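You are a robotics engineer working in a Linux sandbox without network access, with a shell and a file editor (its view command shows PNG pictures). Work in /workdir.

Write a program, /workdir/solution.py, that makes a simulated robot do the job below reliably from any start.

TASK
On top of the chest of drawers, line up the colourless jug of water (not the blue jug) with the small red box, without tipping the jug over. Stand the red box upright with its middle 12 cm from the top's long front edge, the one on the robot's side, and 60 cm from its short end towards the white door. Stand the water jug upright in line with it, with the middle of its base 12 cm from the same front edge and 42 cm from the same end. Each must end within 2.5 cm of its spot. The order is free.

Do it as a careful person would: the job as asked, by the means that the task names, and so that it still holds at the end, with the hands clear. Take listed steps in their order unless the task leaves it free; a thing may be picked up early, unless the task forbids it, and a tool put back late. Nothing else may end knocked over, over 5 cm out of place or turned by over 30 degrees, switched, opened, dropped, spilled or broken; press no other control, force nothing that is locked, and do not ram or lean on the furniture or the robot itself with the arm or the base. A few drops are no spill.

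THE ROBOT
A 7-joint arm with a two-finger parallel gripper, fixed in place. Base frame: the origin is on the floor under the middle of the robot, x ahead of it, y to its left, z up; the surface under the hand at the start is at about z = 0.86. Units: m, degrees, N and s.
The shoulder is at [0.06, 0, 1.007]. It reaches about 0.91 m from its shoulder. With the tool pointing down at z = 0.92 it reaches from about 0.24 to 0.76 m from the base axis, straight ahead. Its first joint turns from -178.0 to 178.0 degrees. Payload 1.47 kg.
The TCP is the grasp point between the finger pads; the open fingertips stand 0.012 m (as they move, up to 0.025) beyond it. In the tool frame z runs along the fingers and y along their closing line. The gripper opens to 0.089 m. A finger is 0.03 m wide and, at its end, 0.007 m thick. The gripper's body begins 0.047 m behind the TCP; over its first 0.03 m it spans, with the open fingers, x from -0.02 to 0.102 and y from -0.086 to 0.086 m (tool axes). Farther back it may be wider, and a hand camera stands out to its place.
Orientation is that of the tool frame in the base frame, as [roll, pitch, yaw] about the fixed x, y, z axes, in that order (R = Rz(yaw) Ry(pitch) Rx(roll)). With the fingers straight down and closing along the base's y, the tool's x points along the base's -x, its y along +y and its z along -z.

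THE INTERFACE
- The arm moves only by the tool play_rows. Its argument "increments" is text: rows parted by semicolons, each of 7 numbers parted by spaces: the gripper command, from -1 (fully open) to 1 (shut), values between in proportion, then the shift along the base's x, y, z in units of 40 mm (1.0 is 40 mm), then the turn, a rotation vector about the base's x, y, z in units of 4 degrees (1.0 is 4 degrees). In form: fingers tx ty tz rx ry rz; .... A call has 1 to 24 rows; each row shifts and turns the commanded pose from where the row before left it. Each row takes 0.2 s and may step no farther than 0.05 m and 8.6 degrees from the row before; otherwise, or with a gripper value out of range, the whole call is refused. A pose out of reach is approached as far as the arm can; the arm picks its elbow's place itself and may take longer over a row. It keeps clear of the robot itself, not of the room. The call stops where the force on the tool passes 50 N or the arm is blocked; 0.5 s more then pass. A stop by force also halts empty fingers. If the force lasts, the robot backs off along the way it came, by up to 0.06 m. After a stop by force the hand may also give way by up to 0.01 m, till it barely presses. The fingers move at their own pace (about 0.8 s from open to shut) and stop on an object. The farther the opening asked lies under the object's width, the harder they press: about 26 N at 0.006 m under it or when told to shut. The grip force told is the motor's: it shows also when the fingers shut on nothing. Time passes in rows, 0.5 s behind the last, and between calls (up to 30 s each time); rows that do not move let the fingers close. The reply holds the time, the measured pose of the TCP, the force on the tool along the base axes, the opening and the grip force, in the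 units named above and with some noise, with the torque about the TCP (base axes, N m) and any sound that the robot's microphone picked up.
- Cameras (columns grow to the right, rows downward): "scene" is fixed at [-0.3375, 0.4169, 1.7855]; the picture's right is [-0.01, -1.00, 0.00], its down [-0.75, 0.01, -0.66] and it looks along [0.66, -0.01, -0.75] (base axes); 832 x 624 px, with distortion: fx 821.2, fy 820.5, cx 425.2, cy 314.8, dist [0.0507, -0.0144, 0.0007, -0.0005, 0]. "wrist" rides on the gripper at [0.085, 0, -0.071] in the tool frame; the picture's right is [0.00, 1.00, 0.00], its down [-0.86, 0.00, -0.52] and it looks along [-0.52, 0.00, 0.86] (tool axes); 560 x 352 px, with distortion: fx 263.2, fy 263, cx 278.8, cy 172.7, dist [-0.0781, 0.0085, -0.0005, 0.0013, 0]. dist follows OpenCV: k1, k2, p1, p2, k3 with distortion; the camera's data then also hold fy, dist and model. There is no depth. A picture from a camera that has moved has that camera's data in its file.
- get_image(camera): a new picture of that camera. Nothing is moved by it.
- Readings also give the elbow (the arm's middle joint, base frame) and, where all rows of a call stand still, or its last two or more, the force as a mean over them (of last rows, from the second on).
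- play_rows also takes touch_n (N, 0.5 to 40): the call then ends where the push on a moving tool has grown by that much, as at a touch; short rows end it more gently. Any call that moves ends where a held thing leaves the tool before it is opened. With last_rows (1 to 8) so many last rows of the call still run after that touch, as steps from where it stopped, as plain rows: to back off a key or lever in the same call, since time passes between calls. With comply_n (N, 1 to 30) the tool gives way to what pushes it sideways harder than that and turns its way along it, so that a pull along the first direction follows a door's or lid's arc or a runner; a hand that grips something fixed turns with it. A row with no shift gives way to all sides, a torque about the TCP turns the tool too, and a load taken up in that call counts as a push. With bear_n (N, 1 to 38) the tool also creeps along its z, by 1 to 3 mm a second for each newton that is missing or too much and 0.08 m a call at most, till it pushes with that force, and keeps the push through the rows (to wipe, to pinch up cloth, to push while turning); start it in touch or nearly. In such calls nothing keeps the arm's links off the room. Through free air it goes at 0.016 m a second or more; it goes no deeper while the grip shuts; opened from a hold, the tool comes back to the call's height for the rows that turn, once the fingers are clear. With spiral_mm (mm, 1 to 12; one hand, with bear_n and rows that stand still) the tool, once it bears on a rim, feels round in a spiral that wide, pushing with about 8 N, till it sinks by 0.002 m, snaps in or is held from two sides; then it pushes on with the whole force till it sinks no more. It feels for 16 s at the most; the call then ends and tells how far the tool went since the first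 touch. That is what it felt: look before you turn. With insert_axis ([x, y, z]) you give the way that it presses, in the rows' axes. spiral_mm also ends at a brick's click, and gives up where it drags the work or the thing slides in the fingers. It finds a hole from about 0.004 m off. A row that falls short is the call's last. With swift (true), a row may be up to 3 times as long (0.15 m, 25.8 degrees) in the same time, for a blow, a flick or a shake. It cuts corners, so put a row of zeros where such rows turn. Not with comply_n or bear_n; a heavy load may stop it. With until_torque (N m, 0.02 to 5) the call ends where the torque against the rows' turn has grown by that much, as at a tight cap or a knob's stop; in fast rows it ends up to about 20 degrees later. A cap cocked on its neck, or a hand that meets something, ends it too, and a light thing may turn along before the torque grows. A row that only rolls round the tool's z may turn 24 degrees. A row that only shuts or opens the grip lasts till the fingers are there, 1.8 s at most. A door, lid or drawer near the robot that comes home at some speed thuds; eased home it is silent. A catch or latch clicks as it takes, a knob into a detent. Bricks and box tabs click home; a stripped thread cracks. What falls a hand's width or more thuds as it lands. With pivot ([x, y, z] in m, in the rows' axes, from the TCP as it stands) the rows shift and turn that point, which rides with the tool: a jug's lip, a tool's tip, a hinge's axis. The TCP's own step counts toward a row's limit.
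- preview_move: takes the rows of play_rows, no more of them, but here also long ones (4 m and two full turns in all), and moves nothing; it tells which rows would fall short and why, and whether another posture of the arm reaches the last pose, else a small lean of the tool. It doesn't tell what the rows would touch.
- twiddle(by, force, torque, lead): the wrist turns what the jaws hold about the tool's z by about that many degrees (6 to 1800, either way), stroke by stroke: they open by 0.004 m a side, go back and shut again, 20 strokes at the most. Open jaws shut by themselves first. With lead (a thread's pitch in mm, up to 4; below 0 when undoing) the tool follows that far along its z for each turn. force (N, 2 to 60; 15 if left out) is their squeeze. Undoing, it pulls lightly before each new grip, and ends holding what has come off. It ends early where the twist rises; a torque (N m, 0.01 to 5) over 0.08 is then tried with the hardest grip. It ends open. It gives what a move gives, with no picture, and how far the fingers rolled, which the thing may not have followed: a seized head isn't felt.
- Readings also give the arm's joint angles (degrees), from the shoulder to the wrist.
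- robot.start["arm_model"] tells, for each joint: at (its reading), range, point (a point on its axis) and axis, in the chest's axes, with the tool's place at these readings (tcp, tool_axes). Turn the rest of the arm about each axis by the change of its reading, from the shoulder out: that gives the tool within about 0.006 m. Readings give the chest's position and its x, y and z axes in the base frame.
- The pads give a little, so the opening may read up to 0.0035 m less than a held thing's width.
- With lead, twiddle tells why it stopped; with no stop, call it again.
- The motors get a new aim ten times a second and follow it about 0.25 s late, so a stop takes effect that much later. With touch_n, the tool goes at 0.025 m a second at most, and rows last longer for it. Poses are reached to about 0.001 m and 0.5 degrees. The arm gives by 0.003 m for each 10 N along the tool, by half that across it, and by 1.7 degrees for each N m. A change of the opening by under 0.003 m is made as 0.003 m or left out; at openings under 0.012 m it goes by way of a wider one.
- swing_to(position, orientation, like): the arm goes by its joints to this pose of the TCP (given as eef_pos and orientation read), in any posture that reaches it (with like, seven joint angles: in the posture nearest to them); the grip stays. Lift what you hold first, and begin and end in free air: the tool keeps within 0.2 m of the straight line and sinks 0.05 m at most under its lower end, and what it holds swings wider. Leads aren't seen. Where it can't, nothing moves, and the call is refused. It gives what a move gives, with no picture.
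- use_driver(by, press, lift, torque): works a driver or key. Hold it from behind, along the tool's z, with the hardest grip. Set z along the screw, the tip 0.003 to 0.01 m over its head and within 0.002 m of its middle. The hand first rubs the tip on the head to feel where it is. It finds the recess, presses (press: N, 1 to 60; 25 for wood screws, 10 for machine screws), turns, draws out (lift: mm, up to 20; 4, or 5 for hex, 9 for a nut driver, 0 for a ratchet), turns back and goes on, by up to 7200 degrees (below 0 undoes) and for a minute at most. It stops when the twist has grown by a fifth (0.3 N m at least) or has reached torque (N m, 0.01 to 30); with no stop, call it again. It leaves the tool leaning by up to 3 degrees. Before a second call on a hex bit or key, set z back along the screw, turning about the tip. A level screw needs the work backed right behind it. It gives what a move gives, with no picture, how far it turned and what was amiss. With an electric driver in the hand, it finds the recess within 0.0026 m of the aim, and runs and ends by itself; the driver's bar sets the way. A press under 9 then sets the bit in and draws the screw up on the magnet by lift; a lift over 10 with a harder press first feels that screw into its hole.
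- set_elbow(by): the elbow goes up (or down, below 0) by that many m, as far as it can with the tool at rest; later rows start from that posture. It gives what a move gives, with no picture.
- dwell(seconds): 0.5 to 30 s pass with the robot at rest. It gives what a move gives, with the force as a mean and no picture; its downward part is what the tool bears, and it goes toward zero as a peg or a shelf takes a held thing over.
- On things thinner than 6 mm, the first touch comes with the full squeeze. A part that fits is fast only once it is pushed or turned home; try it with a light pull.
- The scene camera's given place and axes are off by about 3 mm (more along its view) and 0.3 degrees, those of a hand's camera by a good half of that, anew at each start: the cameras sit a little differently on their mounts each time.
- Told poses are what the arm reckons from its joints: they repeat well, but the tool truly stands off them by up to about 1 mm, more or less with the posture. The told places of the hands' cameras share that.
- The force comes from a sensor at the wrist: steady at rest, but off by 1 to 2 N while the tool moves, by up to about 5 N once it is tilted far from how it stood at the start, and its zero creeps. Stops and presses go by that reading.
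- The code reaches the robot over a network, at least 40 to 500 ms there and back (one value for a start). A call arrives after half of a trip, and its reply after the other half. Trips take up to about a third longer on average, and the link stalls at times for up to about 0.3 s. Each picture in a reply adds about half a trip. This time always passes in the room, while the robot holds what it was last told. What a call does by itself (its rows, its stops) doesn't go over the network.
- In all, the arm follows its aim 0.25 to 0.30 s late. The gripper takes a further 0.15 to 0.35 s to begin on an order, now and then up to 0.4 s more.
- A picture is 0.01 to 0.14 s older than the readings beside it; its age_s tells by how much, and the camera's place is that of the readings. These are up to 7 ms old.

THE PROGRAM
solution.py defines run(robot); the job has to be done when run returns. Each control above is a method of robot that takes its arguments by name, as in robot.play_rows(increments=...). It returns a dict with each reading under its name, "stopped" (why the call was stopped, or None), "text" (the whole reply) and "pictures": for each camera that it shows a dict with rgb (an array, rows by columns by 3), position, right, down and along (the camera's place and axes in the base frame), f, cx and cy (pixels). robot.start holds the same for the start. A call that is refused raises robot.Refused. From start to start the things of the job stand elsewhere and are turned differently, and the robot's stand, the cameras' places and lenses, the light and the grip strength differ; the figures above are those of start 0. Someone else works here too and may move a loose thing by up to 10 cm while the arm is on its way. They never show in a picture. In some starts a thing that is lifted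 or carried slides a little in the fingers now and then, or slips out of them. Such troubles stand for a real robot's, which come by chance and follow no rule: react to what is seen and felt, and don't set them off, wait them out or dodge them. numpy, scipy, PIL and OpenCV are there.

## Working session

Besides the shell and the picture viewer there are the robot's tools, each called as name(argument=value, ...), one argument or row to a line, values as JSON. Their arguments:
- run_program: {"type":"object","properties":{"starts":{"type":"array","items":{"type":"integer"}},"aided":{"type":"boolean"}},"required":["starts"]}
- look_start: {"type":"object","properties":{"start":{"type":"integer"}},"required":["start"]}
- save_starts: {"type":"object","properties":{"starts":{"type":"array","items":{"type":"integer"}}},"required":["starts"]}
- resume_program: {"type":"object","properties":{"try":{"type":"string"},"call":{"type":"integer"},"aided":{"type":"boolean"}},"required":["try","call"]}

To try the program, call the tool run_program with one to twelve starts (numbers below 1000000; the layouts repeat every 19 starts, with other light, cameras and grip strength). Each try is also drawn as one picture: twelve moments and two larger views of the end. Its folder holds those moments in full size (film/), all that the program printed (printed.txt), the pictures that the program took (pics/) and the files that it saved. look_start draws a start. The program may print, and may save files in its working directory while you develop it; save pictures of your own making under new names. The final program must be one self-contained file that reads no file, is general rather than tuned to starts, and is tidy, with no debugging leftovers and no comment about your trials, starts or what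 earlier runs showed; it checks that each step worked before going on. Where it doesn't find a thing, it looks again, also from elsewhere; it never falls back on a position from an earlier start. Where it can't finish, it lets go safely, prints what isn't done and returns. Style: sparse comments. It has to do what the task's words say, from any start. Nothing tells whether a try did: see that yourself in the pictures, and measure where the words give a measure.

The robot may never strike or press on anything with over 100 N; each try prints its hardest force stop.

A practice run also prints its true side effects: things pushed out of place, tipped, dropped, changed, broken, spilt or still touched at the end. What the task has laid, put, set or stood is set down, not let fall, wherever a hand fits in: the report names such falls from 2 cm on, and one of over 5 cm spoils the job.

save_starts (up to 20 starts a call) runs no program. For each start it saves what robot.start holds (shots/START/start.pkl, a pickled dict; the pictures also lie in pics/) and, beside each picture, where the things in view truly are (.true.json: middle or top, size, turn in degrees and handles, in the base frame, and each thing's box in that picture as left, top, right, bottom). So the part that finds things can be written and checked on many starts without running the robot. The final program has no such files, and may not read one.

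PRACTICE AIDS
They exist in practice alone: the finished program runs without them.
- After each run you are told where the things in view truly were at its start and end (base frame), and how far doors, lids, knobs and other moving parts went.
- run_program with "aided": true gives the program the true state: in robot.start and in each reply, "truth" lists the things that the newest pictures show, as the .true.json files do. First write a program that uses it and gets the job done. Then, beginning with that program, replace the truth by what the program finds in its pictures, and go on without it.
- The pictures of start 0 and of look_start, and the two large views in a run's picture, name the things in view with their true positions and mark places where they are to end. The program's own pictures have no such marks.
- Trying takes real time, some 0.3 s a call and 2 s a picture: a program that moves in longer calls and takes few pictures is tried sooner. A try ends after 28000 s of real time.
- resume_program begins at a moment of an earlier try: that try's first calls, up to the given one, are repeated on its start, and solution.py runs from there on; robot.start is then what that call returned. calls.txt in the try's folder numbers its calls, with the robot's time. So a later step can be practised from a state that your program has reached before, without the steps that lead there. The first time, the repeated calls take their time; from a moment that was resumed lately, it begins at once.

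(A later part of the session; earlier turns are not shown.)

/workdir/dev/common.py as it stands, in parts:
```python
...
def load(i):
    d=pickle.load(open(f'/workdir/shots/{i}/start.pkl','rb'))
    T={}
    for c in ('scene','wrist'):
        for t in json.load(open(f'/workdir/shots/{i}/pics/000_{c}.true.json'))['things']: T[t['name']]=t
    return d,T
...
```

run_program(
  starts=[5022,5023,5024,5025,5026,5027,5028,5029,5030,5031,5033,5035],
)

```text
start 5022: the program ran to its end; ended at 100 s after 62 calls; force stops 0; side effects: none; picture: runs/024_start5022/film.png
truly, at the start (base frame, m): red ring box middle [0.159, 0.511, 0.873], turned 146.0 degrees; stock chest top top [0.332, 0.332, 0.86], turned 45.0 degrees; water jug middle [0.413, 0.244, 0.928], turned -55.0 degrees; wire drawer middle [0.538, 0.124, 0.78], slid to 0.0 (shut 0.0, open 0.26); jug of bath detergent middle [0.702, 0.164, 0.928], turned -45.0 degrees
truly, at the end (base frame, m): red ring box middle [0.21, 0.409, 0.873], turned 144.0 degrees; stock chest top top [0.332, 0.332, 0.86], turned 45.0 degrees; water jug middle [0.349, 0.265, 0.928], turned -56.0 degrees; red ring box lid middle [0.21, 0.409, 0.89], turned to -0.0 degrees (shut 0.0, open 100.0)
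truly, parts that move: wire drawer slides from 0 (shut) to 260 (open) mm: 0 at the start, 0 to 0 on the way, 0 at the end; red ring box lid turns from 0 (shut) to 100 (open) degrees: -0 at the start, -0 to -0 on the way, -0 at the end
Moving the red box: stopped in row 11: the force on the tool changed by as much as was asked; the commanded pose now lies on the row's line, as far along as the tool got.
Done: the red box stands 0.1 cm from its spot.
Done: the water jug stands 0.1 cm from its spot.

start 5023: the program ran to its end; ended at 76 s after 51 calls; force stops 0; side effects: none; picture: runs/024_start5023/film.png
truly, at the start (base frame, m): red ring box middle [0.189, 0.631, 0.873], turned -39.0 degrees; stock chest top top [0.332, 0.474, 0.86], turned 45.0 degrees; water jug middle [0.416, 0.493, 0.928], turned -55.0 degrees; jug of bath detergent middle [0.694, 0.298, 0.928], turned -45.0 degrees; red ring box lid middle [0.189, 0.632, 0.89], turned to -0.0 degrees (shut 0.0, open 100.0)
truly, at the end (base frame, m): red ring box middle [0.207, 0.553, 0.873], turned -39.0 degrees; stock chest top top [0.332, 0.474, 0.86], turned 45.0 degrees; water jug middle [0.347, 0.407, 0.928], turned -54.0 degrees; red ring box lid middle [0.206, 0.553, 0.89], turned to 0.0 degrees (shut 0.0, open 100.0)
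truly, parts that move: red ring box lid turns from 0 (shut) to 100 (open) degrees: -0 at the start, -0 to -0 on the way, 0 at the end
Done: the red box stands 0.3 cm from its spot.
Done: the water jug stands 0.2 cm from its spot.

start 5024: the program ran to its end; ended at 100 s after 62 calls; force stops 0; side effects: none; picture: runs/024_start5024/film.png
truly, at the start (base frame, m): red ring box middle [0.161, 0.548, 0.873], turned -109.0 degrees; stock chest top top [0.332, 0.403, 0.86], turned 45.0 degrees; water jug middle [0.504, 0.138, 0.928], turned -55.0 degrees; wire drawer middle [0.538, 0.194, 0.78], slid to 0.0 (shut 0.0, open 0.26); jug of bath detergent middle [0.704, 0.237, 0.928], turned -45.0 degrees; signets drawer middle [0.331, 0.401, 0.78], slid to 0.0 (shut 0.0, open 0.26)
truly, at the end (base frame, m): red ring box middle [0.209, 0.48, 0.873], turned -109.0 degrees; stock chest top top [0.332, 0.403, 0.86], turned 45.0 degrees; water jug middle [0.349, 0.337, 0.928], turned -55.0 degrees; red ring box lid middle [0.209, 0.481, 0.89], turned to -0.0 degrees (shut 0.0, open 100.0)
truly, parts that move: wire drawer slides from 0 (shut) to 260 (open) mm: 0 at the start, 0 to 0 on the way, 0 at the end; signets drawer slides from 0 (shut) to 260 (open) mm: 0 at the start, 0 to 0 on the way, 0 at the end; red ring box lid turns from 0 (shut) to 100 (open) degrees: -0 at the start, -0 to -0 on the way, -0 at the end
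Moving the red box: stopped in row 11: the force on the tool changed by as much as was asked; the commanded pose now lies on the row's line, as far along as the tool got.
Done: the red box stands 0.1 cm from its spot.
Done: the water jug stands 0.1 cm from its spot.

start 5025: the program ran to its end; ended at 85 s after 48 calls; force stops 0; side effects: none; picture: runs/024_start5025/film.png
truly, at the start (base frame, m): red ring box middle [0.156, 0.607, 0.873], turned -13.0 degrees; stock chest top top [0.332, 0.474, 0.86], turned 45.0 degrees; water jug middle [0.425, 0.454, 0.928], turned -55.0 degrees
truly, at the end (base frame, m): red ring box middle [0.207, 0.553, 0.873], turned -13.0 degrees; stock chest top top [0.332, 0.474, 0.86], turned 45.0 degrees; water jug middle [0.347, 0.409, 0.928], turned -57.0 degrees; red ring box lid middle [0.206, 0.553, 0.89], turned to -0.0 degrees (shut 0.0, open 100.0); signets drawer middle [0.331, 0.472, 0.78], slid to 0.0 (shut 0.0, open 0.26); finished drawer middle [0.124, 0.679, 0.78], slid to 0.0 (shut 0.0, open 0.26)
truly, parts that move: wire drawer slides from 0 (shut) to 260 (open) mm: 0 at the start, 0 to 0 on the way, 0 at the end; signets drawer slides from 0 (shut) to 260 (open) mm: 0 at the start, 0 to 0 on the way, 0 at the end; red ring box lid turns from 0 (shut) to 100 (open) degrees: -0 at the start, -0 to -0 on the way, -0 at the end; finished drawer slides from 0 (shut) to 260 (open) mm: 0 at the start, 0 to 0 on the way, 0 at the end; sheet drawer slides from 0 (shut) to 260 (open) mm: 0 at the start, 0 to 0 on the way, 0 at the end; stones drawer slides from 0 (shut) to 260 (open) mm: 0 at the start, 0 to 0 on the way, 0 at the end; scrap drawer slides from 0 (shut) to 260 (open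) mm: 0 at the start, 0 to 0 on the way, 0 at the end; orders drawer slides from 0 (shut) to 260 (open) mm: 0 at the start, 0 to 0 on the way, 0 at the end
Done: the red box stands 0.2 cm from its spot.
Done: the water jug stands 0.2 cm from its spot.

start 5026: the program ran to its end; ended at 110 s after 61 calls; force stops 0; side effects: none; picture: runs/024_start5026/film.png
truly, at the start (base frame, m): red ring box middle [0.159, 0.624, 0.873], turned 94.0 degrees; stock chest top top [0.332, 0.474, 0.86], turned 45.0 degrees; water jug middle [0.422, 0.374, 0.928], turned -55.0 degrees; jug of bath detergent middle [0.704, 0.307, 0.928], turned -45.0 degrees; wire drawer middle [0.538, 0.265, 0.78], slid to 0.0 (shut 0.0, open 0.26); signets drawer middle [0.331, 0.472, 0.78], slid to 0.0 (shut 0.0, open 0.26); tools drawer middle [0.538, 0.265, 0.683], slid to 0.0 (shut 0.0, open 0.26)
truly, at the end (base frame, m): red ring box middle [0.207, 0.553, 0.873], turned 94.0 degrees; stock chest top top [0.332, 0.474, 0.86], turned 45.0 degrees; water jug middle [0.347, 0.408, 0.928], turned -53.0 degrees; red ring box lid middle [0.207, 0.552, 0.89], turned to -0.0 degrees (shut 0.0, open 100.0); signets drawer middle [0.331, 0.472, 0.78], slid to 0.0 (shut 0.0, open 0.26); finished drawer middle [0.124, 0.679, 0.78], slid to 0.0 (shut 0.0, open 0.26)
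truly, parts that move: wire drawer slides from 0 (shut) to 260 (open) mm: 0 at the start, 0 to 0 on the way, 0 at the end; signets drawer slides from 0 (shut) to 260 (open) mm: 0 at the start, 0 to 0 on the way, 0 at the end; tools drawer slides from 0 (shut) to 260 (open) mm: 0 at the start, 0 to 0 on the way, 0 at the end; red ring box lid turns from 0 (shut) to 100 (open) degrees: -0 at the start, -0 to -0 on the way, -0 at the end; finished drawer slides from 0 (shut) to 260 (open) mm: 0 at the start, 0 to 0 on the way, 0 at the end; sheet drawer slides from 0 (shut) to 260 (open) mm: 0 at the start, 0 to 0 on the way, 0 at the end; stones drawer slides from 0 (shut) to 260 (open) mm: 0 at the start, 0 to 0 on the way, 0 at the end; scrap drawer slides from 0 (shut) to 260 (open) mm: 0 at the start, 0 to 0 on the way, 0 at the end
Moving the red box: it is no longer where it was.
Done: the red box stands 0.2 cm from its spot.
Done: the water jug stands 0.2 cm from its spot.

start 5027: the program ran to its end; ended at 98 s after 51 calls; force stops 0; side effects: none; picture: runs/024_start5027/film.png
truly, at the start (base frame, m): red ring box middle [0.096, 0.586, 0.873], turned -125.0 degrees; stock chest top top [0.297, 0.438, 0.86], turned 45.0 degrees; water jug middle [0.415, 0.247, 0.928], turned -55.0 degrees; jug of bath detergent middle [0.704, 0.271, 0.928], turned -45.0 degrees; wire drawer middle [0.502, 0.23, 0.78], slid to 0.0 (shut 0.0, open 0.26); signets drawer middle [0.295, 0.437, 0.78], slid to 0.0 (shut 0.0, open 0.26); tools drawer middle [0.502, 0.23, 0.683], slid to 0.0 (shut 0.0, open 0.26)
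truly, at the end (base frame, m): red ring box middle [0.171, 0.515, 0.873], turned -124.0 degrees; stock chest top top [0.297, 0.438, 0.86], turned 45.0 degrees; water jug middle [0.311, 0.373, 0.928], turned -53.0 degrees; red ring box lid middle [0.172, 0.515, 0.89], turned to -0.0 degrees (shut 0.0, open 100.0); signets drawer middle [0.295, 0.437, 0.78], slid to 0.0 (shut 0.0, open 0.26); finished drawer middle [0.088, 0.644, 0.78], slid to 0.0 (shut 0.0, open 0.26)
truly, parts that move: wire drawer slides from 0 (shut) to 260 (open) mm: 0 at the start, 0 to 0 on the way, 0 at the end; signets drawer slides from 0 (shut) to 260 (open) mm: 0 at the start, 0 to 0 on the way, 0 at the end; tools drawer slides from 0 (shut) to 260 (open) mm: 0 at the start, 0 to 0 on the way, 0 at the end; red ring box lid turns from 0 (shut) to 100 (open) degrees: -0 at the start, -0 to -0 on the way, -0 at the end; finished drawer slides from 0 (shut) to 260 (open) mm: 0 at the start, 0 to 0 on the way, 0 at the end; sheet drawer slides from 0 (shut) to 260 (open) mm: 0 at the start, 0 to 0 on the way, 0 at the end; stones drawer slides from 0 (shut) to 260 (open) mm: 0 at the start, 0 to 0 on the way, 0 at the end; scrap drawer slides from 0 (shut) to 260 (open) mm: 0 at the start, 0 to 0 on the way, 0 at the end
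Done: the red box stands 0.2 cm from its spot.
Done: the water jug stands 0.2 cm from its spot.

start 5028: the program ran to its end; ended at 92 s after 61 calls; force stops 0; side effects: none; picture: runs/024_start5028/film.png
truly, at the start (base frame, m): red ring box middle [0.116, 0.516, 0.873], turned -33.0 degrees; stock chest top top [0.297, 0.368, 0.86], turned 45.0 degrees; water jug middle [0.4, 0.17, 0.928], turned -55.0 degrees; red ring box lid middle [0.116, 0.516, 0.89], turned to -0.0 degrees (shut 0.0, open 100.0); signets drawer middle [0.295, 0.366, 0.78], slid to 0.0 (shut 0.0, open 0.26); finished drawer middle [0.088, 0.573, 0.78], slid to 0.0 (shut 0.0, open 0.26)
truly, at the end (base frame, m): red ring box middle [0.171, 0.445, 0.873], turned -29.0 degrees; stock chest top top [0.297, 0.368, 0.86], turned 45.0 degrees; water jug middle [0.311, 0.3, 0.928], turned -56.0 degrees; red ring box lid middle [0.17, 0.445, 0.89], turned to -0.0 degrees (shut 0.0, open 100.0); signets drawer middle [0.295, 0.366, 0.78], slid to 0.0 (shut 0.0, open 0.26); finished drawer middle [0.088, 0.573, 0.78], slid to 0.0 (shut 0.0, open 0.26)
truly, parts that move: red ring box lid turns from 0 (shut) to 100 (open) degrees: -0 at the start, -0 to -0 on the way, -0 at the end; signets drawer slides from 0 (shut) to 260 (open) mm: 0 at the start, 0 to 0 on the way, 0 at the end; finished drawer slides from 0 (shut) to 260 (open) mm: 0 at the start, 0 to 0 on the way, 0 at the end; wire drawer slides from 0 (shut) to 260 (open) mm: 0 at the start, 0 to 0 on the way, 0 at the end; sheet drawer slides from 0 (shut) to 260 (open) mm: 0 at the start, 0 to 0 on the way, 0 at the end; stones drawer slides from 0 (shut) to 260 (open) mm: 0 at the start,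 0 to 0 on the way, 0 at the end; tools drawer slides from 0 (shut) to 260 (open) mm: 0 at the start, 0 to 0 on the way, 0 at the end; spare drawer slides from 0 (shut) to 260 (open) mm: 0 at the start, 0 to 0 on the way, 0 at the end
Moving the red box: it is not between the fingers.
Done: the red box stands 0.2 cm from its spot.
Done: the water jug stands 0.1 cm from its spot.

start 5029: the program ran to its end; ended at 86 s after 52 calls; force stops 0; side effects: none; picture: runs/024_start5029/film.png
truly, at the start (base frame, m): red ring box middle [0.151, 0.576, 0.873], turned 69.0 degrees; stock chest top top [0.332, 0.403, 0.86], turned 45.0 degrees; water jug middle [0.568, 0.167, 0.928], turned -55.0 degrees; signets drawer middle [0.331, 0.401, 0.78], slid to 0.0 (shut 0.0, open 0.26); wire drawer middle [0.538, 0.194, 0.78], slid to 0.0 (shut 0.0, open 0.26); jug of bath detergent middle [0.711, 0.264, 0.928], turned -45.0 degrees; red ring box lid middle [0.151, 0.576, 0.89], turned to -0.0 degrees (shut 0.0, open 100.0)
truly, at the end (base frame, m): red ring box middle [0.209, 0.479, 0.873], turned 69.0 degrees; stock chest top top [0.332, 0.403, 0.86], turned 45.0 degrees; water jug middle [0.35, 0.336, 0.928], turned -55.0 degrees; red ring box lid middle [0.209, 0.479, 0.89], turned to -0.0 degrees (shut 0.0, open 100.0)
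truly, parts that move: signets drawer slides from 0 (shut) to 260 (open) mm: 0 at the start, 0 to 0 on the way, 0 at the end; wire drawer slides from 0 (shut) to 260 (open) mm: 0 at the start, 0 to 0 on the way, 0 at the end; red ring box lid turns from 0 (shut) to 100 (open) degrees: -0 at the start, -0 to -0 on the way, -0 at the end
Done: the red box stands 0.0 cm from its spot.
Done: the water jug stands 0.2 cm from its spot.

start 5030: the program ran to its end; ended at 87 s after 51 calls; force stops 0; side effects: none; picture: runs/024_start5030/film.png
truly, at the start (base frame, m): red ring box middle [0.097, 0.595, 0.873], turned 172.0 degrees; stock chest top top [0.297, 0.438, 0.86], turned 45.0 degrees; water jug middle [0.445, 0.465, 0.928], turned -55.0 degrees; jug of bath detergent middle [0.698, 0.302, 0.928], turned -45.0 degrees
truly, at the end (base frame, m): red ring box middle [0.173, 0.516, 0.873], turned 173.0 degrees; stock chest top top [0.297, 0.438, 0.86], turned 45.0 degrees; water jug middle [0.314, 0.373, 0.928], turned -55.0 degrees; red ring box lid middle [0.173, 0.516, 0.89], turned to -0.0 degrees (shut 0.0, open 100.0)
truly, parts that move: red ring box lid turns from 0 (shut) to 100 (open) degrees: -0 at the start, -0 to -0 on the way, -0 at the end
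Done: the red box stands 0.1 cm from its spot.
Done: the water jug stands 0.3 cm from its spot.

start 5031: the program ran to its end; ended at 91 s after 61 calls; force stops 0; side effects: none; picture: runs/024_start5031/film.png
truly, at the start (base frame, m): red ring box middle [0.142, 0.584, 0.873], turned -22.0 degrees; stock chest top top [0.297, 0.438, 0.86], turned 45.0 degrees; water jug middle [0.429, 0.416, 0.928], turned -55.0 degrees; jug of bath detergent middle [0.658, 0.262, 0.928], turned -45.0 degrees; red ring box lid middle [0.141, 0.584, 0.89], turned to -0.0 degrees (shut 0.0, open 100.0)
truly, at the end (base frame, m): red ring box middle [0.172, 0.515, 0.873], turned -22.0 degrees; stock chest top top [0.297, 0.438, 0.86], turned 45.0 degrees; water jug middle [0.312, 0.372, 0.928], turned -56.0 degrees; red ring box lid middle [0.172, 0.515, 0.89], turned to 0.0 degrees (shut 0.0, open 100.0)
truly, parts that move: red ring box lid turns from 0 (shut) to 100 (open) degrees: -0 at the start, -0 to -0 on the way, 0 at the end
Moving the red box: it is no longer where it was.
Done: the red box stands 0.2 cm from its spot.
Done: the water jug stands 0.1 cm from its spot.

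start 5033: the program ran to its end; ended at 99 s after 54 calls; force stops 0; side effects: none; picture: runs/024_start5033/film.png
truly, at the start (base frame, m): red ring box middle [0.095, 0.523, 0.873], turned 162.0 degrees; stock chest top top [0.297, 0.368, 0.86], turned 45.0 degrees; water jug middle [0.582, 0.09, 0.928], turned -55.0 degrees; signets drawer middle [0.295, 0.366, 0.78], slid to 0.0 (shut 0.0, open 0.26); wire drawer middle [0.502, 0.159, 0.78], slid to 0.0 (shut 0.0, open 0.26); jug of bath detergent middle [0.704, 0.201, 0.928], turned -45.0 degrees; stones drawer middle [0.295, 0.366, 0.683], slid to 0.0 (shut 0.0, open 0.26); red ring box lid middle [0.096, 0.522, 0.89], turned to -0.0 degrees (shut 0.0, open 100.0); tools drawer middle [0.502, 0.159, 0.683], slid to 0.0 (shut 0.0, open 0.26)
truly, at the end (base frame, m): red ring box middle [0.171, 0.447, 0.873], turned 162.0 degrees; stock chest top top [0.297, 0.368, 0.86], turned 45.0 degrees; water jug middle [0.312, 0.302, 0.928], turned -54.0 degrees; red ring box lid middle [0.171, 0.447, 0.89], turned to -0.0 degrees (shut 0.0, open 100.0); signets drawer middle [0.295, 0.366, 0.78], slid to 0.0 (shut 0.0, open 0.26); finished drawer middle [0.088, 0.573, 0.78], slid to 0.0 (shut 0.0, open 0.26)
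truly, parts that move: signets drawer slides from 0 (shut) to 260 (open) mm: 0 at the start, 0 to 0 on the way, 0 at the end; wire drawer slides from 0 (shut) to 260 (open) mm: 0 at the start, 0 to 0 on the way, 0 at the end; stones drawer slides from 0 (shut) to 260 (open) mm: 0 at the start, 0 to 0 on the way, 0 at the end; red ring box lid turns from 0 (shut) to 100 (open) degrees: -0 at the start, -0 to -0 on the way, -0 at the end; tools drawer slides from 0 (shut) to 260 (open) mm: 0 at the start, 0 to 0 on the way, 0 at the end; finished drawer slides from 0 (shut) to 260 (open) mm: 0 at the start, 0 to 0 on the way, 0 at the end; sheet drawer slides from 0 (shut) to 260 (open) mm: 0 at the start, 0 to 0 on the way, 0 at the end; scrap drawer slides from 0 (shut) to 260 (open) mm: 0 at the start, 0 to 0 on the way, 0 at the end
Done: the red box stands 0.3 cm from its spot.
Done: the water jug stands 0.1 cm from its spot.

start 5035: the program ran to its end; ended at 96 s after 52 calls; force stops 0; side effects: none; picture: runs/024_start5035/film.png
truly, at the start (base frame, m): red ring box middle [0.132, 0.518, 0.873], turned 45.0 degrees; stock chest top top [0.297, 0.368, 0.86], turned 45.0 degrees; water jug middle [0.59, 0.087, 0.928], turned -55.0 degrees; red ring box lid middle [0.132, 0.518, 0.89], turned to -0.0 degrees (shut 0.0, open 100.0); jug of bath detergent middle [0.705, 0.2, 0.928], turned -45.0 degrees
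truly, at the end (base frame, m): red ring box middle [0.171, 0.446, 0.873], turned 46.0 degrees; stock chest top top [0.297, 0.368, 0.86], turned 45.0 degrees; water jug middle [0.313, 0.302, 0.928], turned -55.0 degrees; red ring box lid middle [0.171, 0.446, 0.89], turned to -0.0 degrees (shut 0.0, open 100.0)
truly, parts that move: red ring box lid turns from 0 (shut) to 100 (open) degrees: -0 at the start, -0 to -0 on the way, -0 at the end
Done: the red box stands 0.2 cm from its spot.
Done: the water jug stands 0.1 cm from its spot.
```

run_program(
  starts=[5032,5034,5036,5037,5038,5039,5040,70001,123456,250000,481516,999983],
)

```text
start 5032: the program ran to its end; ended at 102 s after 63 calls; force stops 0; side effects: none; picture: runs/025_start5032/film.png
truly, at the start (base frame, m): red ring box middle [0.159, 0.611, 0.873], turned -141.0 degrees; stock chest top top [0.332, 0.474, 0.86], turned 45.0 degrees; water jug middle [0.511, 0.286, 0.928], turned -55.0 degrees; red ring box lid middle [0.159, 0.611, 0.89], turned to -0.0 degrees (shut 0.0, open 100.0)
truly, at the end (base frame, m): red ring box middle [0.208, 0.554, 0.873], turned -140.0 degrees; stock chest top top [0.332, 0.474, 0.86], turned 45.0 degrees; water jug middle [0.347, 0.407, 0.928], turned -53.0 degrees; red ring box lid middle [0.208, 0.554, 0.89], turned to -0.0 degrees (shut 0.0, open 100.0)
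truly, parts that move: red ring box lid turns from 0 (shut) to 100 (open) degrees: -0 at the start, -0 to -0 on the way, -0 at the end; wire drawer slides from 0 (shut) to 260 (open) mm: 0 at the start, 0 to 0 on the way, 0 at the end
Moving the red box: it is no longer where it was.
Done: the red box stands 0.4 cm from its spot.
Done: the water jug stands 0.1 cm from its spot.

start 5034: the program ran to its end; ended at 118 s after 58 calls; force stops 0; side effects: none; picture: runs/025_start5034/film.png
truly, at the start (base frame, m): red ring box middle [0.204, 0.543, 0.873], turned 56.0 degrees; stock chest top top [0.368, 0.368, 0.86], turned 45.0 degrees; water jug middle [0.48, 0.178, 0.928], turned -55.0 degrees; red ring box lid middle [0.204, 0.543, 0.89], turned to -0.0 degrees (shut 0.0, open 100.0); signets drawer middle [0.366, 0.366, 0.78], slid to 0.0 (shut 0.0, open 0.26); jug of bath detergent middle [0.734, 0.196, 0.928], turned -45.0 degrees; stones drawer middle [0.366, 0.366, 0.683], slid to 0.0 (shut 0.0, open 0.26); wire drawer middle [0.573, 0.159, 0.78], slid to 0.0 (shut 0.0, open 0.26)
truly, at the end (base frame, m): red ring box middle [0.24, 0.448, 0.873], turned 53.0 degrees; stock chest top top [0.368, 0.368, 0.86], turned 45.0 degrees; water jug middle [0.381, 0.3, 0.928], turned -54.0 degrees; red ring box lid middle [0.24, 0.448, 0.89], turned to 0.0 degrees (shut 0.0, open 100.0); signets drawer middle [0.366, 0.366, 0.78], slid to 0.0 (shut 0.0, open 0.26); finished drawer middle [0.159, 0.573, 0.78], slid to 0.0 (shut 0.0, open 0.26)
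truly, parts that move: red ring box lid turns from 0 (shut) to 100 (open) degrees: -0 at the start, -0 to -0 on the way, 0 at the end; signets drawer slides from 0 (shut) to 260 (open) mm: 0 at the start, 0 to 0 on the way, 0 at the end; stones drawer slides from 0 (shut) to 260 (open) mm: 0 at the start, 0 to 0 on the way, 0 at the end; wire drawer slides from 0 (shut) to 260 (open) mm: 0 at the start, 0 to 0 on the way, 0 at the end; finished drawer slides from 0 (shut) to 260 (open) mm: 0 at the start, 0 to 0 on the way, 0 at the end; sheet drawer slides from 0 (shut) to 260 (open) mm: 0 at the start, 0 to 0 on the way, 0 at the end; scrap drawer slides from 0 (shut) to 260 (open) mm: 0 at the start, 0 to 0 on the way, 0 at the end; orders drawer slides from 0 (shut) to 260 (open) mm: 0 at the start, 0 to 0 on the way, 0 at the end
Moving the red box: it is no longer where it was.
Done: the red box stands 0.4 cm from its spot.
Done: the water jug stands 0.2 cm from its spot.

start 5036: the program ran to its end; ended at 131 s after 88 calls; force stops 0; side effects: none; picture: runs/025_start5036/film.png
truly, at the start (base frame, m): red ring box middle [0.146, 0.513, 0.873], turned -154.0 degrees; stock chest top top [0.297, 0.368, 0.86], turned 45.0 degrees; water jug middle [0.46, 0.14, 0.928], turned -55.0 degrees; red ring box lid middle [0.147, 0.513, 0.89], turned to -0.0 degrees (shut 0.0, open 100.0); finished drawer middle [0.088, 0.573, 0.78], slid to 0.0 (shut 0.0, open 0.26)
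truly, at the end (base frame, m): red ring box middle [0.175, 0.448, 0.873], turned -153.0 degrees; stock chest top top [0.297, 0.368, 0.86], turned 45.0 degrees; water jug middle [0.313, 0.301, 0.928], turned -58.0 degrees; red ring box lid middle [0.176, 0.448, 0.89], turned to -0.0 degrees (shut 0.0, open 100.0)
truly, parts that move: red ring box lid turns from 0 (shut) to 100 (open) degrees: -0 at the start, -0 to 1 on the way, -0 at the end; finished drawer slides from 0 (shut) to 260 (open) mm: 0 at the start, 0 to 0 on the way, 0 at the end; wire drawer slides from 0 (shut) to 260 (open) mm: 0 at the start, 0 to 0 on the way, 0 at the end
Moving the red box: it is not seen in the fingers.
Moving the water jug: stopped in row 12: the force on the tool changed by as much as was asked; the commanded pose now lies on the row's line, as far along as the tool got.
Moving the water jug: stopped in row 8: the force on the tool changed by as much as was asked; the commanded pose now lies on the row's line, as far along as the tool got.
Done: the red box stands 0.4 cm from its spot.
Done: the water jug stands 0.2 cm from its spot.

start 5037: the program ran to its end; ended at 90 s after 58 calls; force stops 0; side effects: none; picture: runs/025_start5037/film.png
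truly, at the start (base frame, m): red ring box middle [0.143, 0.567, 0.873], turned 0.0 degrees; stock chest top top [0.332, 0.403, 0.86], turned 45.0 degrees; water jug middle [0.51, 0.333, 0.928], turned -55.0 degrees; red ring box lid middle [0.143, 0.567, 0.89], turned to -0.0 degrees (shut 0.0, open 100.0); signets drawer middle [0.331, 0.401, 0.78], slid to 0.0 (shut 0.0, open 0.26); finished drawer middle [0.124, 0.608, 0.78], slid to 0.0 (shut 0.0, open 0.26)
truly, at the end (base frame, m): red ring box middle [0.206, 0.482, 0.873], turned -1.0 degrees; stock chest top top [0.332, 0.403, 0.86], turned 45.0 degrees; water jug middle [0.35, 0.338, 0.928], turned -52.0 degrees; red ring box lid middle [0.206, 0.482, 0.89], turned to 0.0 degrees (shut 0.0, open 100.0); signets drawer middle [0.331, 0.401, 0.78], slid to 0.0 (shut 0.0, open 0.26); finished drawer middle [0.124, 0.608, 0.78], slid to 0.0 (shut 0.0, open 0.26)
truly, parts that move: red ring box lid turns from 0 (shut) to 100 (open) degrees: -0 at the start, -0 to -0 on the way, 0 at the end; signets drawer slides from 0 (shut) to 260 (open) mm: 0 at the start, 0 to 0 on the way, 0 at the end; finished drawer slides from 0 (shut) to 260 (open) mm: 0 at the start, 0 to 0 on the way, 0 at the end; wire drawer slides from 0 (shut) to 260 (open) mm: 0 at the start, 0 to 0 on the way, 0 at the end; sheet drawer slides from 0 (shut) to 260 (open) mm: 0 at the start, 0 to 0 on the way, 0 at the end; stones drawer slides from 0 (shut) to 260 (open) mm: 0 at the start, 0 to 0 on the way, 0 at the end; orders drawer slides from 0 (shut) to 260 (open) mm: 0 at the start, 0 to 0 on the way, 0 at the end; tools drawer slides from 0 (shut) to 260 (open) mm: 0 at the start, 0 to 0 on the way, 0 at the end
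Moving the red box: it is no longer where it was.
Done: the red box stands 0.3 cm from its spot.
Done: the water jug stands 0.1 cm from its spot.

start 5038: the program ran to its end; ended at 122 s after 68 calls; force stops 0; side effects: none; picture: runs/025_start5038/film.png
truly, at the start (base frame, m): red ring box middle [0.151, 0.546, 0.873], turned -15.0 degrees; stock chest top top [0.332, 0.403, 0.86], turned 45.0 degrees; water jug middle [0.475, 0.273, 0.928], turned -55.0 degrees; jug of bath detergent middle [0.699, 0.232, 0.928], turned -45.0 degrees; wire drawer middle [0.538, 0.194, 0.78], slid to 0.0 (shut 0.0, open 0.26); signets drawer middle [0.331, 0.401, 0.78], slid to 0.0 (shut 0.0, open 0.26); tools drawer middle [0.538, 0.194, 0.683], slid to 0.0 (shut 0.0, open 0.26)
truly, at the end (base frame, m): red ring box middle [0.205, 0.48, 0.873], turned -15.0 degrees; stock chest top top [0.332, 0.403, 0.86], turned 45.0 degrees; water jug middle [0.347, 0.335, 0.928], turned -55.0 degrees; red ring box lid middle [0.205, 0.48, 0.89], turned to -0.0 degrees (shut 0.0, open 100.0); signets drawer middle [0.331, 0.401, 0.78], slid to 0.0 (shut 0.0, open 0.26); finished drawer middle [0.124, 0.608, 0.78], slid to 0.0 (shut 0.0, open 0.26)
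truly, parts that move: wire drawer slides from 0 (shut) to 260 (open) mm: 0 at the start, 0 to 0 on the way, 0 at the end; signets drawer slides from 0 (shut) to 260 (open) mm: 0 at the start, 0 to 0 on the way, 0 at the end; tools drawer slides from 0 (shut) to 260 (open) mm: 0 at the start, 0 to 0 on the way, 0 at the end; red ring box lid turns from 0 (shut) to 100 (open) degrees: -0 at the start, -0 to 0.1 on the way, -0 at the end; finished drawer slides from 0 (shut) to 260 (open) mm: 0 at the start, 0 to 0 on the way, 0 at the end; sheet drawer slides from 0 (shut) to 260 (open) mm: 0 at the start, 0 to 0 on the way, 0 at the end; stones drawer slides from 0 (shut) to 260 (open) mm: 0 at the start, 0 to 0 on the way, 0 at the end; scrap drawer slides from 0 (shut) to 260 (open) mm: 0 at the start, 0 to 0 on the way, 0 at the end
Moving the water jug: stopped in row 9: the force on the tool changed by as much as was asked; the commanded pose now lies on the row's line, as far along as the tool got.
Done: the red box stands 0.3 cm from its spot.
Done: the water jug stands 0.1 cm from its spot.

start 5039: the program ran to its end; ended at 107 s after 60 calls; force stops 0; side effects: none; picture: runs/025_start5039/film.png
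truly, at the start (base frame, m): red ring box middle [0.081, 0.529, 0.873], turned 53.0 degrees; stock chest top top [0.297, 0.368, 0.86], turned 45.0 degrees; water jug middle [0.526, 0.123, 0.928], turned -55.0 degrees; red ring box lid middle [0.081, 0.529, 0.89], turned to -0.0 degrees (shut 0.0, open 100.0); signets drawer middle [0.295, 0.366, 0.78], slid to 0.0 (shut 0.0, open 0.26); finished drawer middle [0.088, 0.573, 0.78], slid to 0.0 (shut 0.0, open 0.26); stones drawer middle [0.295, 0.366, 0.683], slid to 0.0 (shut 0.0, open 0.26)
truly, at the end (base frame, m): red ring box middle [0.169, 0.442, 0.873], turned 52.0 degrees; stock chest top top [0.297, 0.368, 0.86], turned 45.0 degrees; water jug middle [0.311, 0.298, 0.928], turned -53.0 degrees; red ring box lid middle [0.169, 0.441, 0.89], turned to -0.0 degrees (shut 0.0, open 100.0); signets drawer middle [0.295, 0.366, 0.78], slid to 0.0 (shut 0.0, open 0.26); finished drawer middle [0.088, 0.573, 0.78], slid to 0.0 (shut 0.0, open 0.26)
truly, parts that move: red ring box lid turns from 0 (shut) to 100 (open) degrees: -0 at the start, -0 to -0 on the way, -0 at the end; signets drawer slides from 0 (shut) to 260 (open) mm: 0 at the start, 0 to 0 on the way, 0 at the end; finished drawer slides from 0 (shut) to 260 (open) mm: 0 at the start, 0 to 0 on the way, 0 at the end; stones drawer slides from 0 (shut) to 260 (open) mm: 0 at the start, 0 to 0 on the way, 0 at the end; wire drawer slides from 0 (shut) to 260 (open) mm: 0 at the start, 0 to 0 on the way, 0 at the end; sheet drawer slides from 0 (shut) to 260 (open) mm: 0 at the start, 0 to 0 on the way, 0 at the end; scrap drawer slides from 0 (shut) to 260 (open) mm: 0 at the start, 0 to 0 on the way, 0 at the end; orders drawer slides from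 0 (shut) to 260 (open) mm: 0 at the start, 0 to 0 on the way, 0 at the end
Moving the red box: it is no longer where it was.
Done: the red box stands 0.4 cm from its spot.
Done: the water jug stands 0.2 cm from its spot.

start 5040: the program ran to its end; ended at 111 s after 60 calls; force stops 0; side effects: none; picture: runs/025_start5040/film.png
truly, at the start (base frame, m): red ring box middle [0.061, 0.553, 0.873], turned 90.0 degrees; stock chest top top [0.262, 0.403, 0.86], turned 45.0 degrees; water jug middle [0.5, 0.216, 0.928], turned -55.0 degrees; jug of bath detergent middle [0.664, 0.268, 0.928], turned -45.0 degrees; wire drawer middle [0.467, 0.194, 0.78], slid to 0.0 (shut 0.0, open 0.26); signets drawer middle [0.26, 0.401, 0.78], slid to 0.0 (shut 0.0, open 0.26); tools drawer middle [0.467, 0.194, 0.683], slid to 0.0 (shut 0.0, open 0.26)
truly, at the end (base frame, m): red ring box middle [0.139, 0.479, 0.873], turned 95.0 degrees; stock chest top top [0.262, 0.403, 0.86], turned 45.0 degrees; water jug middle [0.279, 0.334, 0.928], turned -57.0 degrees; red ring box lid middle [0.139, 0.478, 0.89], turned to 0.0 degrees (shut 0.0, open 100.0); signets drawer middle [0.26, 0.401, 0.78], slid to 0.0 (shut 0.0, open 0.26); finished drawer middle [0.053, 0.608, 0.78], slid to 0.0 (shut 0.0, open 0.26)
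truly, parts that move: wire drawer slides from 0 (shut) to 260 (open) mm: 0 at the start, 0 to 0 on the way, 0 at the end; signets drawer slides from 0 (shut) to 260 (open) mm: 0 at the start, 0 to 0 on the way, 0 at the end; tools drawer slides from 0 (shut) to 260 (open) mm: 0 at the start, 0 to 0 on the way, 0 at the end; red ring box lid turns from 0 (shut) to 100 (open) degrees: -0 at the start, -0 to -0 on the way, 0 at the end; finished drawer slides from 0 (shut) to 260 (open) mm: 0 at the start, 0 to 0 on the way, 0 at the end; sheet drawer slides from 0 (shut) to 260 (open) mm: 0 at the start, 0 to 0 on the way, 0 at the end; stones drawer slides from 0 (shut) to 260 (open) mm: 0 at the start, 0 to 0 on the way, 0 at the end; scrap drawer slides from 0 (shut) to 260 (open) mm: 0 at the start, 0 to 0 on the way, 0 at the end
Moving the red box: it is no longer where it was.
Done: the red box stands 0.1 cm from its spot.
Done: the water jug stands 0.2 cm from its spot.

start 70001: the program ran to its end; ended at 124 s after 65 calls; force stops 0; side effects: none; picture: runs/025_start70001/film.png
truly, at the start (base frame, m): red ring box middle [0.061, 0.553, 0.873], turned 90.0 degrees; stock chest top top [0.262, 0.403, 0.86], turned 45.0 degrees; water jug middle [0.5, 0.216, 0.928], turned -55.0 degrees; wire drawer middle [0.467, 0.194, 0.78], slid to 0.0 (shut 0.0, open 0.26); jug of bath detergent middle [0.664, 0.268, 0.928], turned -45.0 degrees
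truly, at the end (base frame, m): red ring box middle [0.138, 0.481, 0.873], turned 91.0 degrees; stock chest top top [0.262, 0.403, 0.86], turned 45.0 degrees; water jug middle [0.28, 0.336, 0.928], turned -55.0 degrees; red ring box lid middle [0.138, 0.481, 0.89], turned to -0.0 degrees (shut 0.0, open 100.0)
truly, parts that move: wire drawer slides from 0 (shut) to 260 (open) mm: 0 at the start, 0 to 0 on the way, 0 at the end; red ring box lid turns from 0 (shut) to 100 (open) degrees: -0 at the start, -0 to -0 on the way, -0 at the end
Moving the red box: it is not between the fingers.
Done: the red box stands 0.1 cm from its spot.
Done: the water jug stands 0.2 cm from its spot.

start 123456: the program ran to its end; ended at 114 s after 60 calls; force stops 0; side effects: none; picture: runs/025_start123456/film.png
truly, at the start (base frame, m): red ring box middle [0.151, 0.576, 0.873], turned 69.0 degrees; stock chest top top [0.332, 0.403, 0.86], turned 45.0 degrees; water jug middle [0.568, 0.167, 0.928], turned -55.0 degrees; red ring box lid middle [0.151, 0.576, 0.89], turned to -0.0 degrees (shut 0.0, open 100.0); finished drawer middle [0.124, 0.608, 0.78], slid to 0.0 (shut 0.0, open 0.26); signets drawer middle [0.331, 0.401, 0.78], slid to 0.0 (shut 0.0, open 0.26)
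truly, at the end (base frame, m): red ring box middle [0.209, 0.479, 0.873], turned 68.0 degrees; stock chest top top [0.332, 0.403, 0.86], turned 45.0 degrees; water jug middle [0.35, 0.336, 0.928], turned -54.0 degrees; red ring box lid middle [0.209, 0.479, 0.89], turned to -0.0 degrees (shut 0.0, open 100.0); signets drawer middle [0.331, 0.401, 0.78], slid to 0.0 (shut 0.0, open 0.26); finished drawer middle [0.124, 0.608, 0.78], slid to 0.0 (shut 0.0, open 0.26)
truly, parts that move: red ring box lid turns from 0 (shut) to 100 (open) degrees: -0 at the start, -0 to -0 on the way, -0 at the end; finished drawer slides from 0 (shut) to 260 (open) mm: 0 at the start, 0 to 0 on the way, 0 at the end; signets drawer slides from 0 (shut) to 260 (open) mm: 0 at the start, 0 to 0 on the way, 0 at the end; wire drawer slides from 0 (shut) to 260 (open) mm: 0 at the start, 0 to 0 on the way, 0 at the end; sheet drawer slides from 0 (shut) to 260 (open) mm: 0 at the start, 0 to 0 on the way, 0 at the end; scrap drawer slides from 0 (shut) to 260 (open) mm: 0 at the start, 0 to 0 on the way, 0 at the end; stones drawer slides from 0 (shut) to 260 (open) mm: 0 at the start, 0 to 0 on the way, 0 at the end; orders drawer slides from 0 (shut) to 260 (open) mm: 0 at the start, 0 to 0 on the way, 0 at the end
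Moving the red box: it is no longer where it was.
Done: the red box stands 0.1 cm from its spot.
Done: the water jug stands 0.1 cm from its spot.

start 250000: the program ran to its end; ended at 91 s after 54 calls; force stops 0; side effects: none; picture: runs/025_start250000/film.png
truly, at the start (base frame, m): red ring box middle [0.095, 0.523, 0.873], turned 162.0 degrees; stock chest top top [0.297, 0.368, 0.86], turned 45.0 degrees; water jug middle [0.582, 0.09, 0.928], turned -55.0 degrees; red ring box lid middle [0.096, 0.522, 0.89], turned to -0.0 degrees (shut 0.0, open 100.0); signets drawer middle [0.295, 0.366, 0.78], slid to 0.0 (shut 0.0, open 0.26); finished drawer middle [0.088, 0.573, 0.78], slid to 0.0 (shut 0.0, open 0.26)
truly, at the end (base frame, m): red ring box middle [0.172, 0.445, 0.873], turned 162.0 degrees; stock chest top top [0.297, 0.368, 0.86], turned 45.0 degrees; water jug middle [0.313, 0.301, 0.928], turned -57.0 degrees; red ring box lid middle [0.172, 0.445, 0.89], turned to 0.0 degrees (shut 0.0, open 100.0); signets drawer middle [0.295, 0.366, 0.78], slid to 0.0 (shut 0.0, open 0.26); finished drawer middle [0.088, 0.573, 0.78], slid to 0.0 (shut 0.0, open 0.26)
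truly, parts that move: red ring box lid turns from 0 (shut) to 100 (open) degrees: -0 at the start, -0 to -0 on the way, 0 at the end; signets drawer slides from 0 (shut) to 260 (open) mm: 0 at the start, 0 to 0 on the way, 0 at the end; finished drawer slides from 0 (shut) to 260 (open) mm: 0 at the start, 0 to 0 on the way, 0 at the end; wire drawer slides from 0 (shut) to 260 (open) mm: 0 at the start, 0 to 0 on the way, 0 at the end; sheet drawer slides from 0 (shut) to 260 (open) mm: 0 at the start, 0 to 0 on the way, 0 at the end; scrap drawer slides from 0 (shut) to 260 (open) mm: 0 at the start, 0 to 0 on the way, 0 at the end; stones drawer slides from 0 (shut) to 260 (open) mm: 0 at the start, 0 to 0 on the way, 0 at the end; orders drawer slides from 0 (shut) to 260 (open) mm: 0 at the start, 0 to 0 on the way, 0 at the end
Done: the red box stands 0.3 cm from its spot.
Done: the water jug stands 0.1 cm from its spot.

start 481516: the program ran to its end; ended at 102 s after 58 calls; force stops 0; side effects: none; picture: runs/025_start481516/film.png
truly, at the start (base frame, m): red ring box middle [0.204, 0.543, 0.873], turned 56.0 degrees; stock chest top top [0.368, 0.368, 0.86], turned 45.0 degrees; water jug middle [0.48, 0.178, 0.928], turned -55.0 degrees; signets drawer middle [0.366, 0.366, 0.78], slid to 0.0 (shut 0.0, open 0.26); jug of bath detergent middle [0.734, 0.196, 0.928], turned -45.0 degrees; red ring box lid middle [0.204, 0.543, 0.89], turned to -0.0 degrees (shut 0.0, open 100.0)
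truly, at the end (base frame, m): red ring box middle [0.247, 0.445, 0.873], turned 53.0 degrees; stock chest top top [0.368, 0.368, 0.86], turned 45.0 degrees; water jug middle [0.382, 0.3, 0.928], turned -56.0 degrees; red ring box lid middle [0.247, 0.444, 0.89], turned to -0.0 degrees (shut 0.0, open 100.0); signets drawer middle [0.366, 0.366, 0.78], slid to 0.0 (shut 0.0, open 0.26); finished drawer middle [0.159, 0.573, 0.78], slid to 0.0 (shut 0.0, open 0.26)
truly, parts that move: signets drawer slides from 0 (shut) to 260 (open) mm: 0 at the start, 0 to 0 on the way, 0 at the end; red ring box lid turns from 0 (shut) to 100 (open) degrees: -0 at the start, -0 to -0 on the way, -0 at the end; wire drawer slides from 0 (shut) to 260 (open) mm: 0 at the start, 0 to 0 on the way, 0 at the end; finished drawer slides from 0 (shut) to 260 (open) mm: 0 at the start, 0 to 0 on the way, 0 at the end; sheet drawer slides from 0 (shut) to 260 (open) mm: 0 at the start, 0 to 0 on the way, 0 at the end; stones drawer slides from 0 (shut) to 260 (open) mm: 0 at the start, 0 to 0 on the way, 0 at the end; scrap drawer slides from 0 (shut) to 260 (open) mm: 0 at the start, 0 to 0 on the way, 0 at the end; orders drawer slides from 0 (shut) to 260 (open) mm: 0 at the start, 0 to 0 on the way, 0 at the end
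Moving the red box: stopped in row 11: the force on the tool changed by as much as was asked; the commanded pose now lies on the row's line, as far along as the tool got.
Done: the red box stands 0.2 cm from its spot.
Done: the water jug stands 0.1 cm from its spot.

start 999983: the program ran to its end; ended at 226 s after 121 calls; force stops 0; side effects: none; picture: runs/025_start999983/film.png
truly, at the start (base frame, m): red ring box middle [0.151, 0.576, 0.873], turned 69.0 degrees; stock chest top top [0.332, 0.403, 0.86], turned 45.0 degrees; water jug middle [0.568, 0.167, 0.928], turned -55.0 degrees; red ring box lid middle [0.151, 0.576, 0.89], turned to -0.0 degrees (shut 0.0, open 100.0); signets drawer middle [0.331, 0.401, 0.78], slid to 0.0 (shut 0.0, open 0.26)
truly, at the end (base frame, m): red ring box middle [0.208, 0.48, 0.873], turned 68.0 degrees; stock chest top top [0.332, 0.403, 0.86], turned 45.0 degrees; water jug middle [0.349, 0.337, 0.928], turned -54.0 degrees; red ring box lid middle [0.208, 0.48, 0.89], turned to -0.0 degrees (shut 0.0, open 100.0); signets drawer middle [0.331, 0.401, 0.78], slid to 0.0 (shut 0.0, open 0.26); finished drawer middle [0.124, 0.608, 0.78], slid to 0.0 (shut 0.0, open 0.26)
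truly, parts that move: red ring box lid turns from 0 (shut) to 100 (open) degrees: -0 at the start, -0 to -0 on the way, -0 at the end; signets drawer slides from 0 (shut) to 260 (open) mm: 0 at the start, 0 to 0 on the way, 0 at the end; wire drawer slides from 0 (shut) to 260 (open) mm: 0 at the start, 0 to 0 on the way, 0 at the end; finished drawer slides from 0 (shut) to 260 (open) mm: 0 at the start, 0 to 0 on the way, 0 at the end; tools drawer slides from 0 (shut) to 260 (open) mm: 0 at the start, 0 to 0 on the way, 0 at the end
Moving the red box: it is not between the fingers.
Moving the water jug: stopped in row 6: the force on the tool changed by as much as was asked; the commanded pose now lies on the row's line, as far along as the tool got.
Moving the water jug: stopped in row 15: the force on the tool changed by as much as was asked; the commanded pose now lies on the row's line, as far along as the tool got.
Moving the water jug: stopped in row 5: the force on the tool changed by as much as was asked; the commanded pose now lies on the row's line, as far along as the tool got.
Done: the red box stands 0.1 cm from its spot.
Done: the water jug stands 0.1 cm from its spot.
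```

```bash
cd /workdir/dev; cat > t_final.py <<'E'
from common import *
E={5022:(.21,.409,.349,.265,-56),5023:(.207,.553,.347,.407,-54),5024:(.209,.48,.349,.337,-55),5025:(.207,.553,.347,.409,-57),5026:(.207,.553,.347,.408,-53),5027:(.171,.515,.311,.373,-53),5028:(.171,.445,.311,.3,-56),5029:(.209,.479,.35,.336,-55),5030:(.173,.516,.314,.373,-55),5031:(.172,.515,.312,.372,-56),5033:(.171,.447,.312,.302,-54),5035:(.171,.446,.313,.302,-55),
5032:(.208,.554,.347,.407,-53),5034:(.24,.448,.381,.3,-54),5036:(.175,.448,.313,.301,-58),5037:(.206,.482,.35,.338,-52),5038:(.205,.48,.347,.335,-55),5039:(.169,.442,.311,.298,-53),5040:(.139,.479,.279,.334,-57),70001:(.138,.481,.28,.336,-55),123456:(.209,.479,.35,.336,-54),250000:(.172,.445,.313,.301,-57),481516:(.247,.445,.382,.3,-56),999983:(.208,.48,.349,.337,-54)}
R=[]
for n,(bx,by,jx,jy,t) in E.items():
    T=load(n%19)[1];o=np.array(T['stock chest top']['top'])-.46*U-.15*V
    b=np.array([bx,by,.86])-o-.6*U-.12*V;j=np.array([jx,jy,.86])-.0215*np.array([np.cos(np.radians(t)),np.sin(np.radians(t)),0])-o-.42*U-.12*V
    R.append((np.hypot(*b[:2])*1e3,np.hypot(*j[:2])*1e3))
R=np.array(R);print('box/jug mm: mean',R.mean(0),'max',R.max(0),'layouts',len({n%19 for n in E}))
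import collections
c=collections.Counter();runs=0
for r in glob.glob('../runs/02[45]*'):
    L=[l[:48] for l in open(r+'/printed.txt') if l.startswith('Moving')];runs+=bool(L);c.update(set(l.split(' in row')[0].strip() for l in L))
print(runs,c)
E
python3 t_final.py; cmp ../solution.py ../runs/025_start5036/solution.py && cmp ../solution.py ../runs/024_start5022/solution.py && echo same
python3 - <<'E'
import cv2,glob,numpy as np,os
fs=sorted(glob.glob('/workdir/runs/025_start5036/pics/*_wrist.png'))[4:13]
ims=[]
for f in fs:
    im=cv2.resize(cv2.imread(f),None,fx=.75,fy=.75);cv2.putText(im,os.path.basename(f)[:3],(5,20),0,.7,(0,0,255),2);ims.append(im)
cv2.imwrite('/workdir/dev/z.png',np.vstack([np.hstack(ims[i:i+3]) for i in (0,3,6)]))
E
sed -n 8,30p ../runs/025_start5036/calls.txt | tr '\n' ';'
```

```text
box/jug mm: mean [4.67   3.8523] max [8.6611 6.8719] layouts 19
16 Counter({'Moving the red box: it is no longer where it was': 8, 'Moving the red box: stopped': 3, 'Moving the water jug: stopped': 3, 'Moving the red box: it is not between the finger': 3, 'Moving the red box: it is not seen in the finger': 1})
same
8 11.6 s get_image;9 13.2 s play_rows;10 14.8 s play_rows;11 14.9 s get_image;12 16.2 s play_rows;13 19.4 s play_rows;14 19.5 s get_image;15 21.5 s play_rows;16 21.6 s get_image;17 23.5 s play_rows;18 23.5 s get_image;19 27.6 s play_rows;20 27.6 s get_image;21 30.3 s play_rows;22 32.1 s play_rows;23 35.3 s play_rows;24 36.9 s play_rows;25 37.0 s get_image;26 40.1 s play_rows;27 40.1 s get_image;28 42.2 s play_rows;29 43.6 s play_rows;30 44.9 s play_rows;
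```

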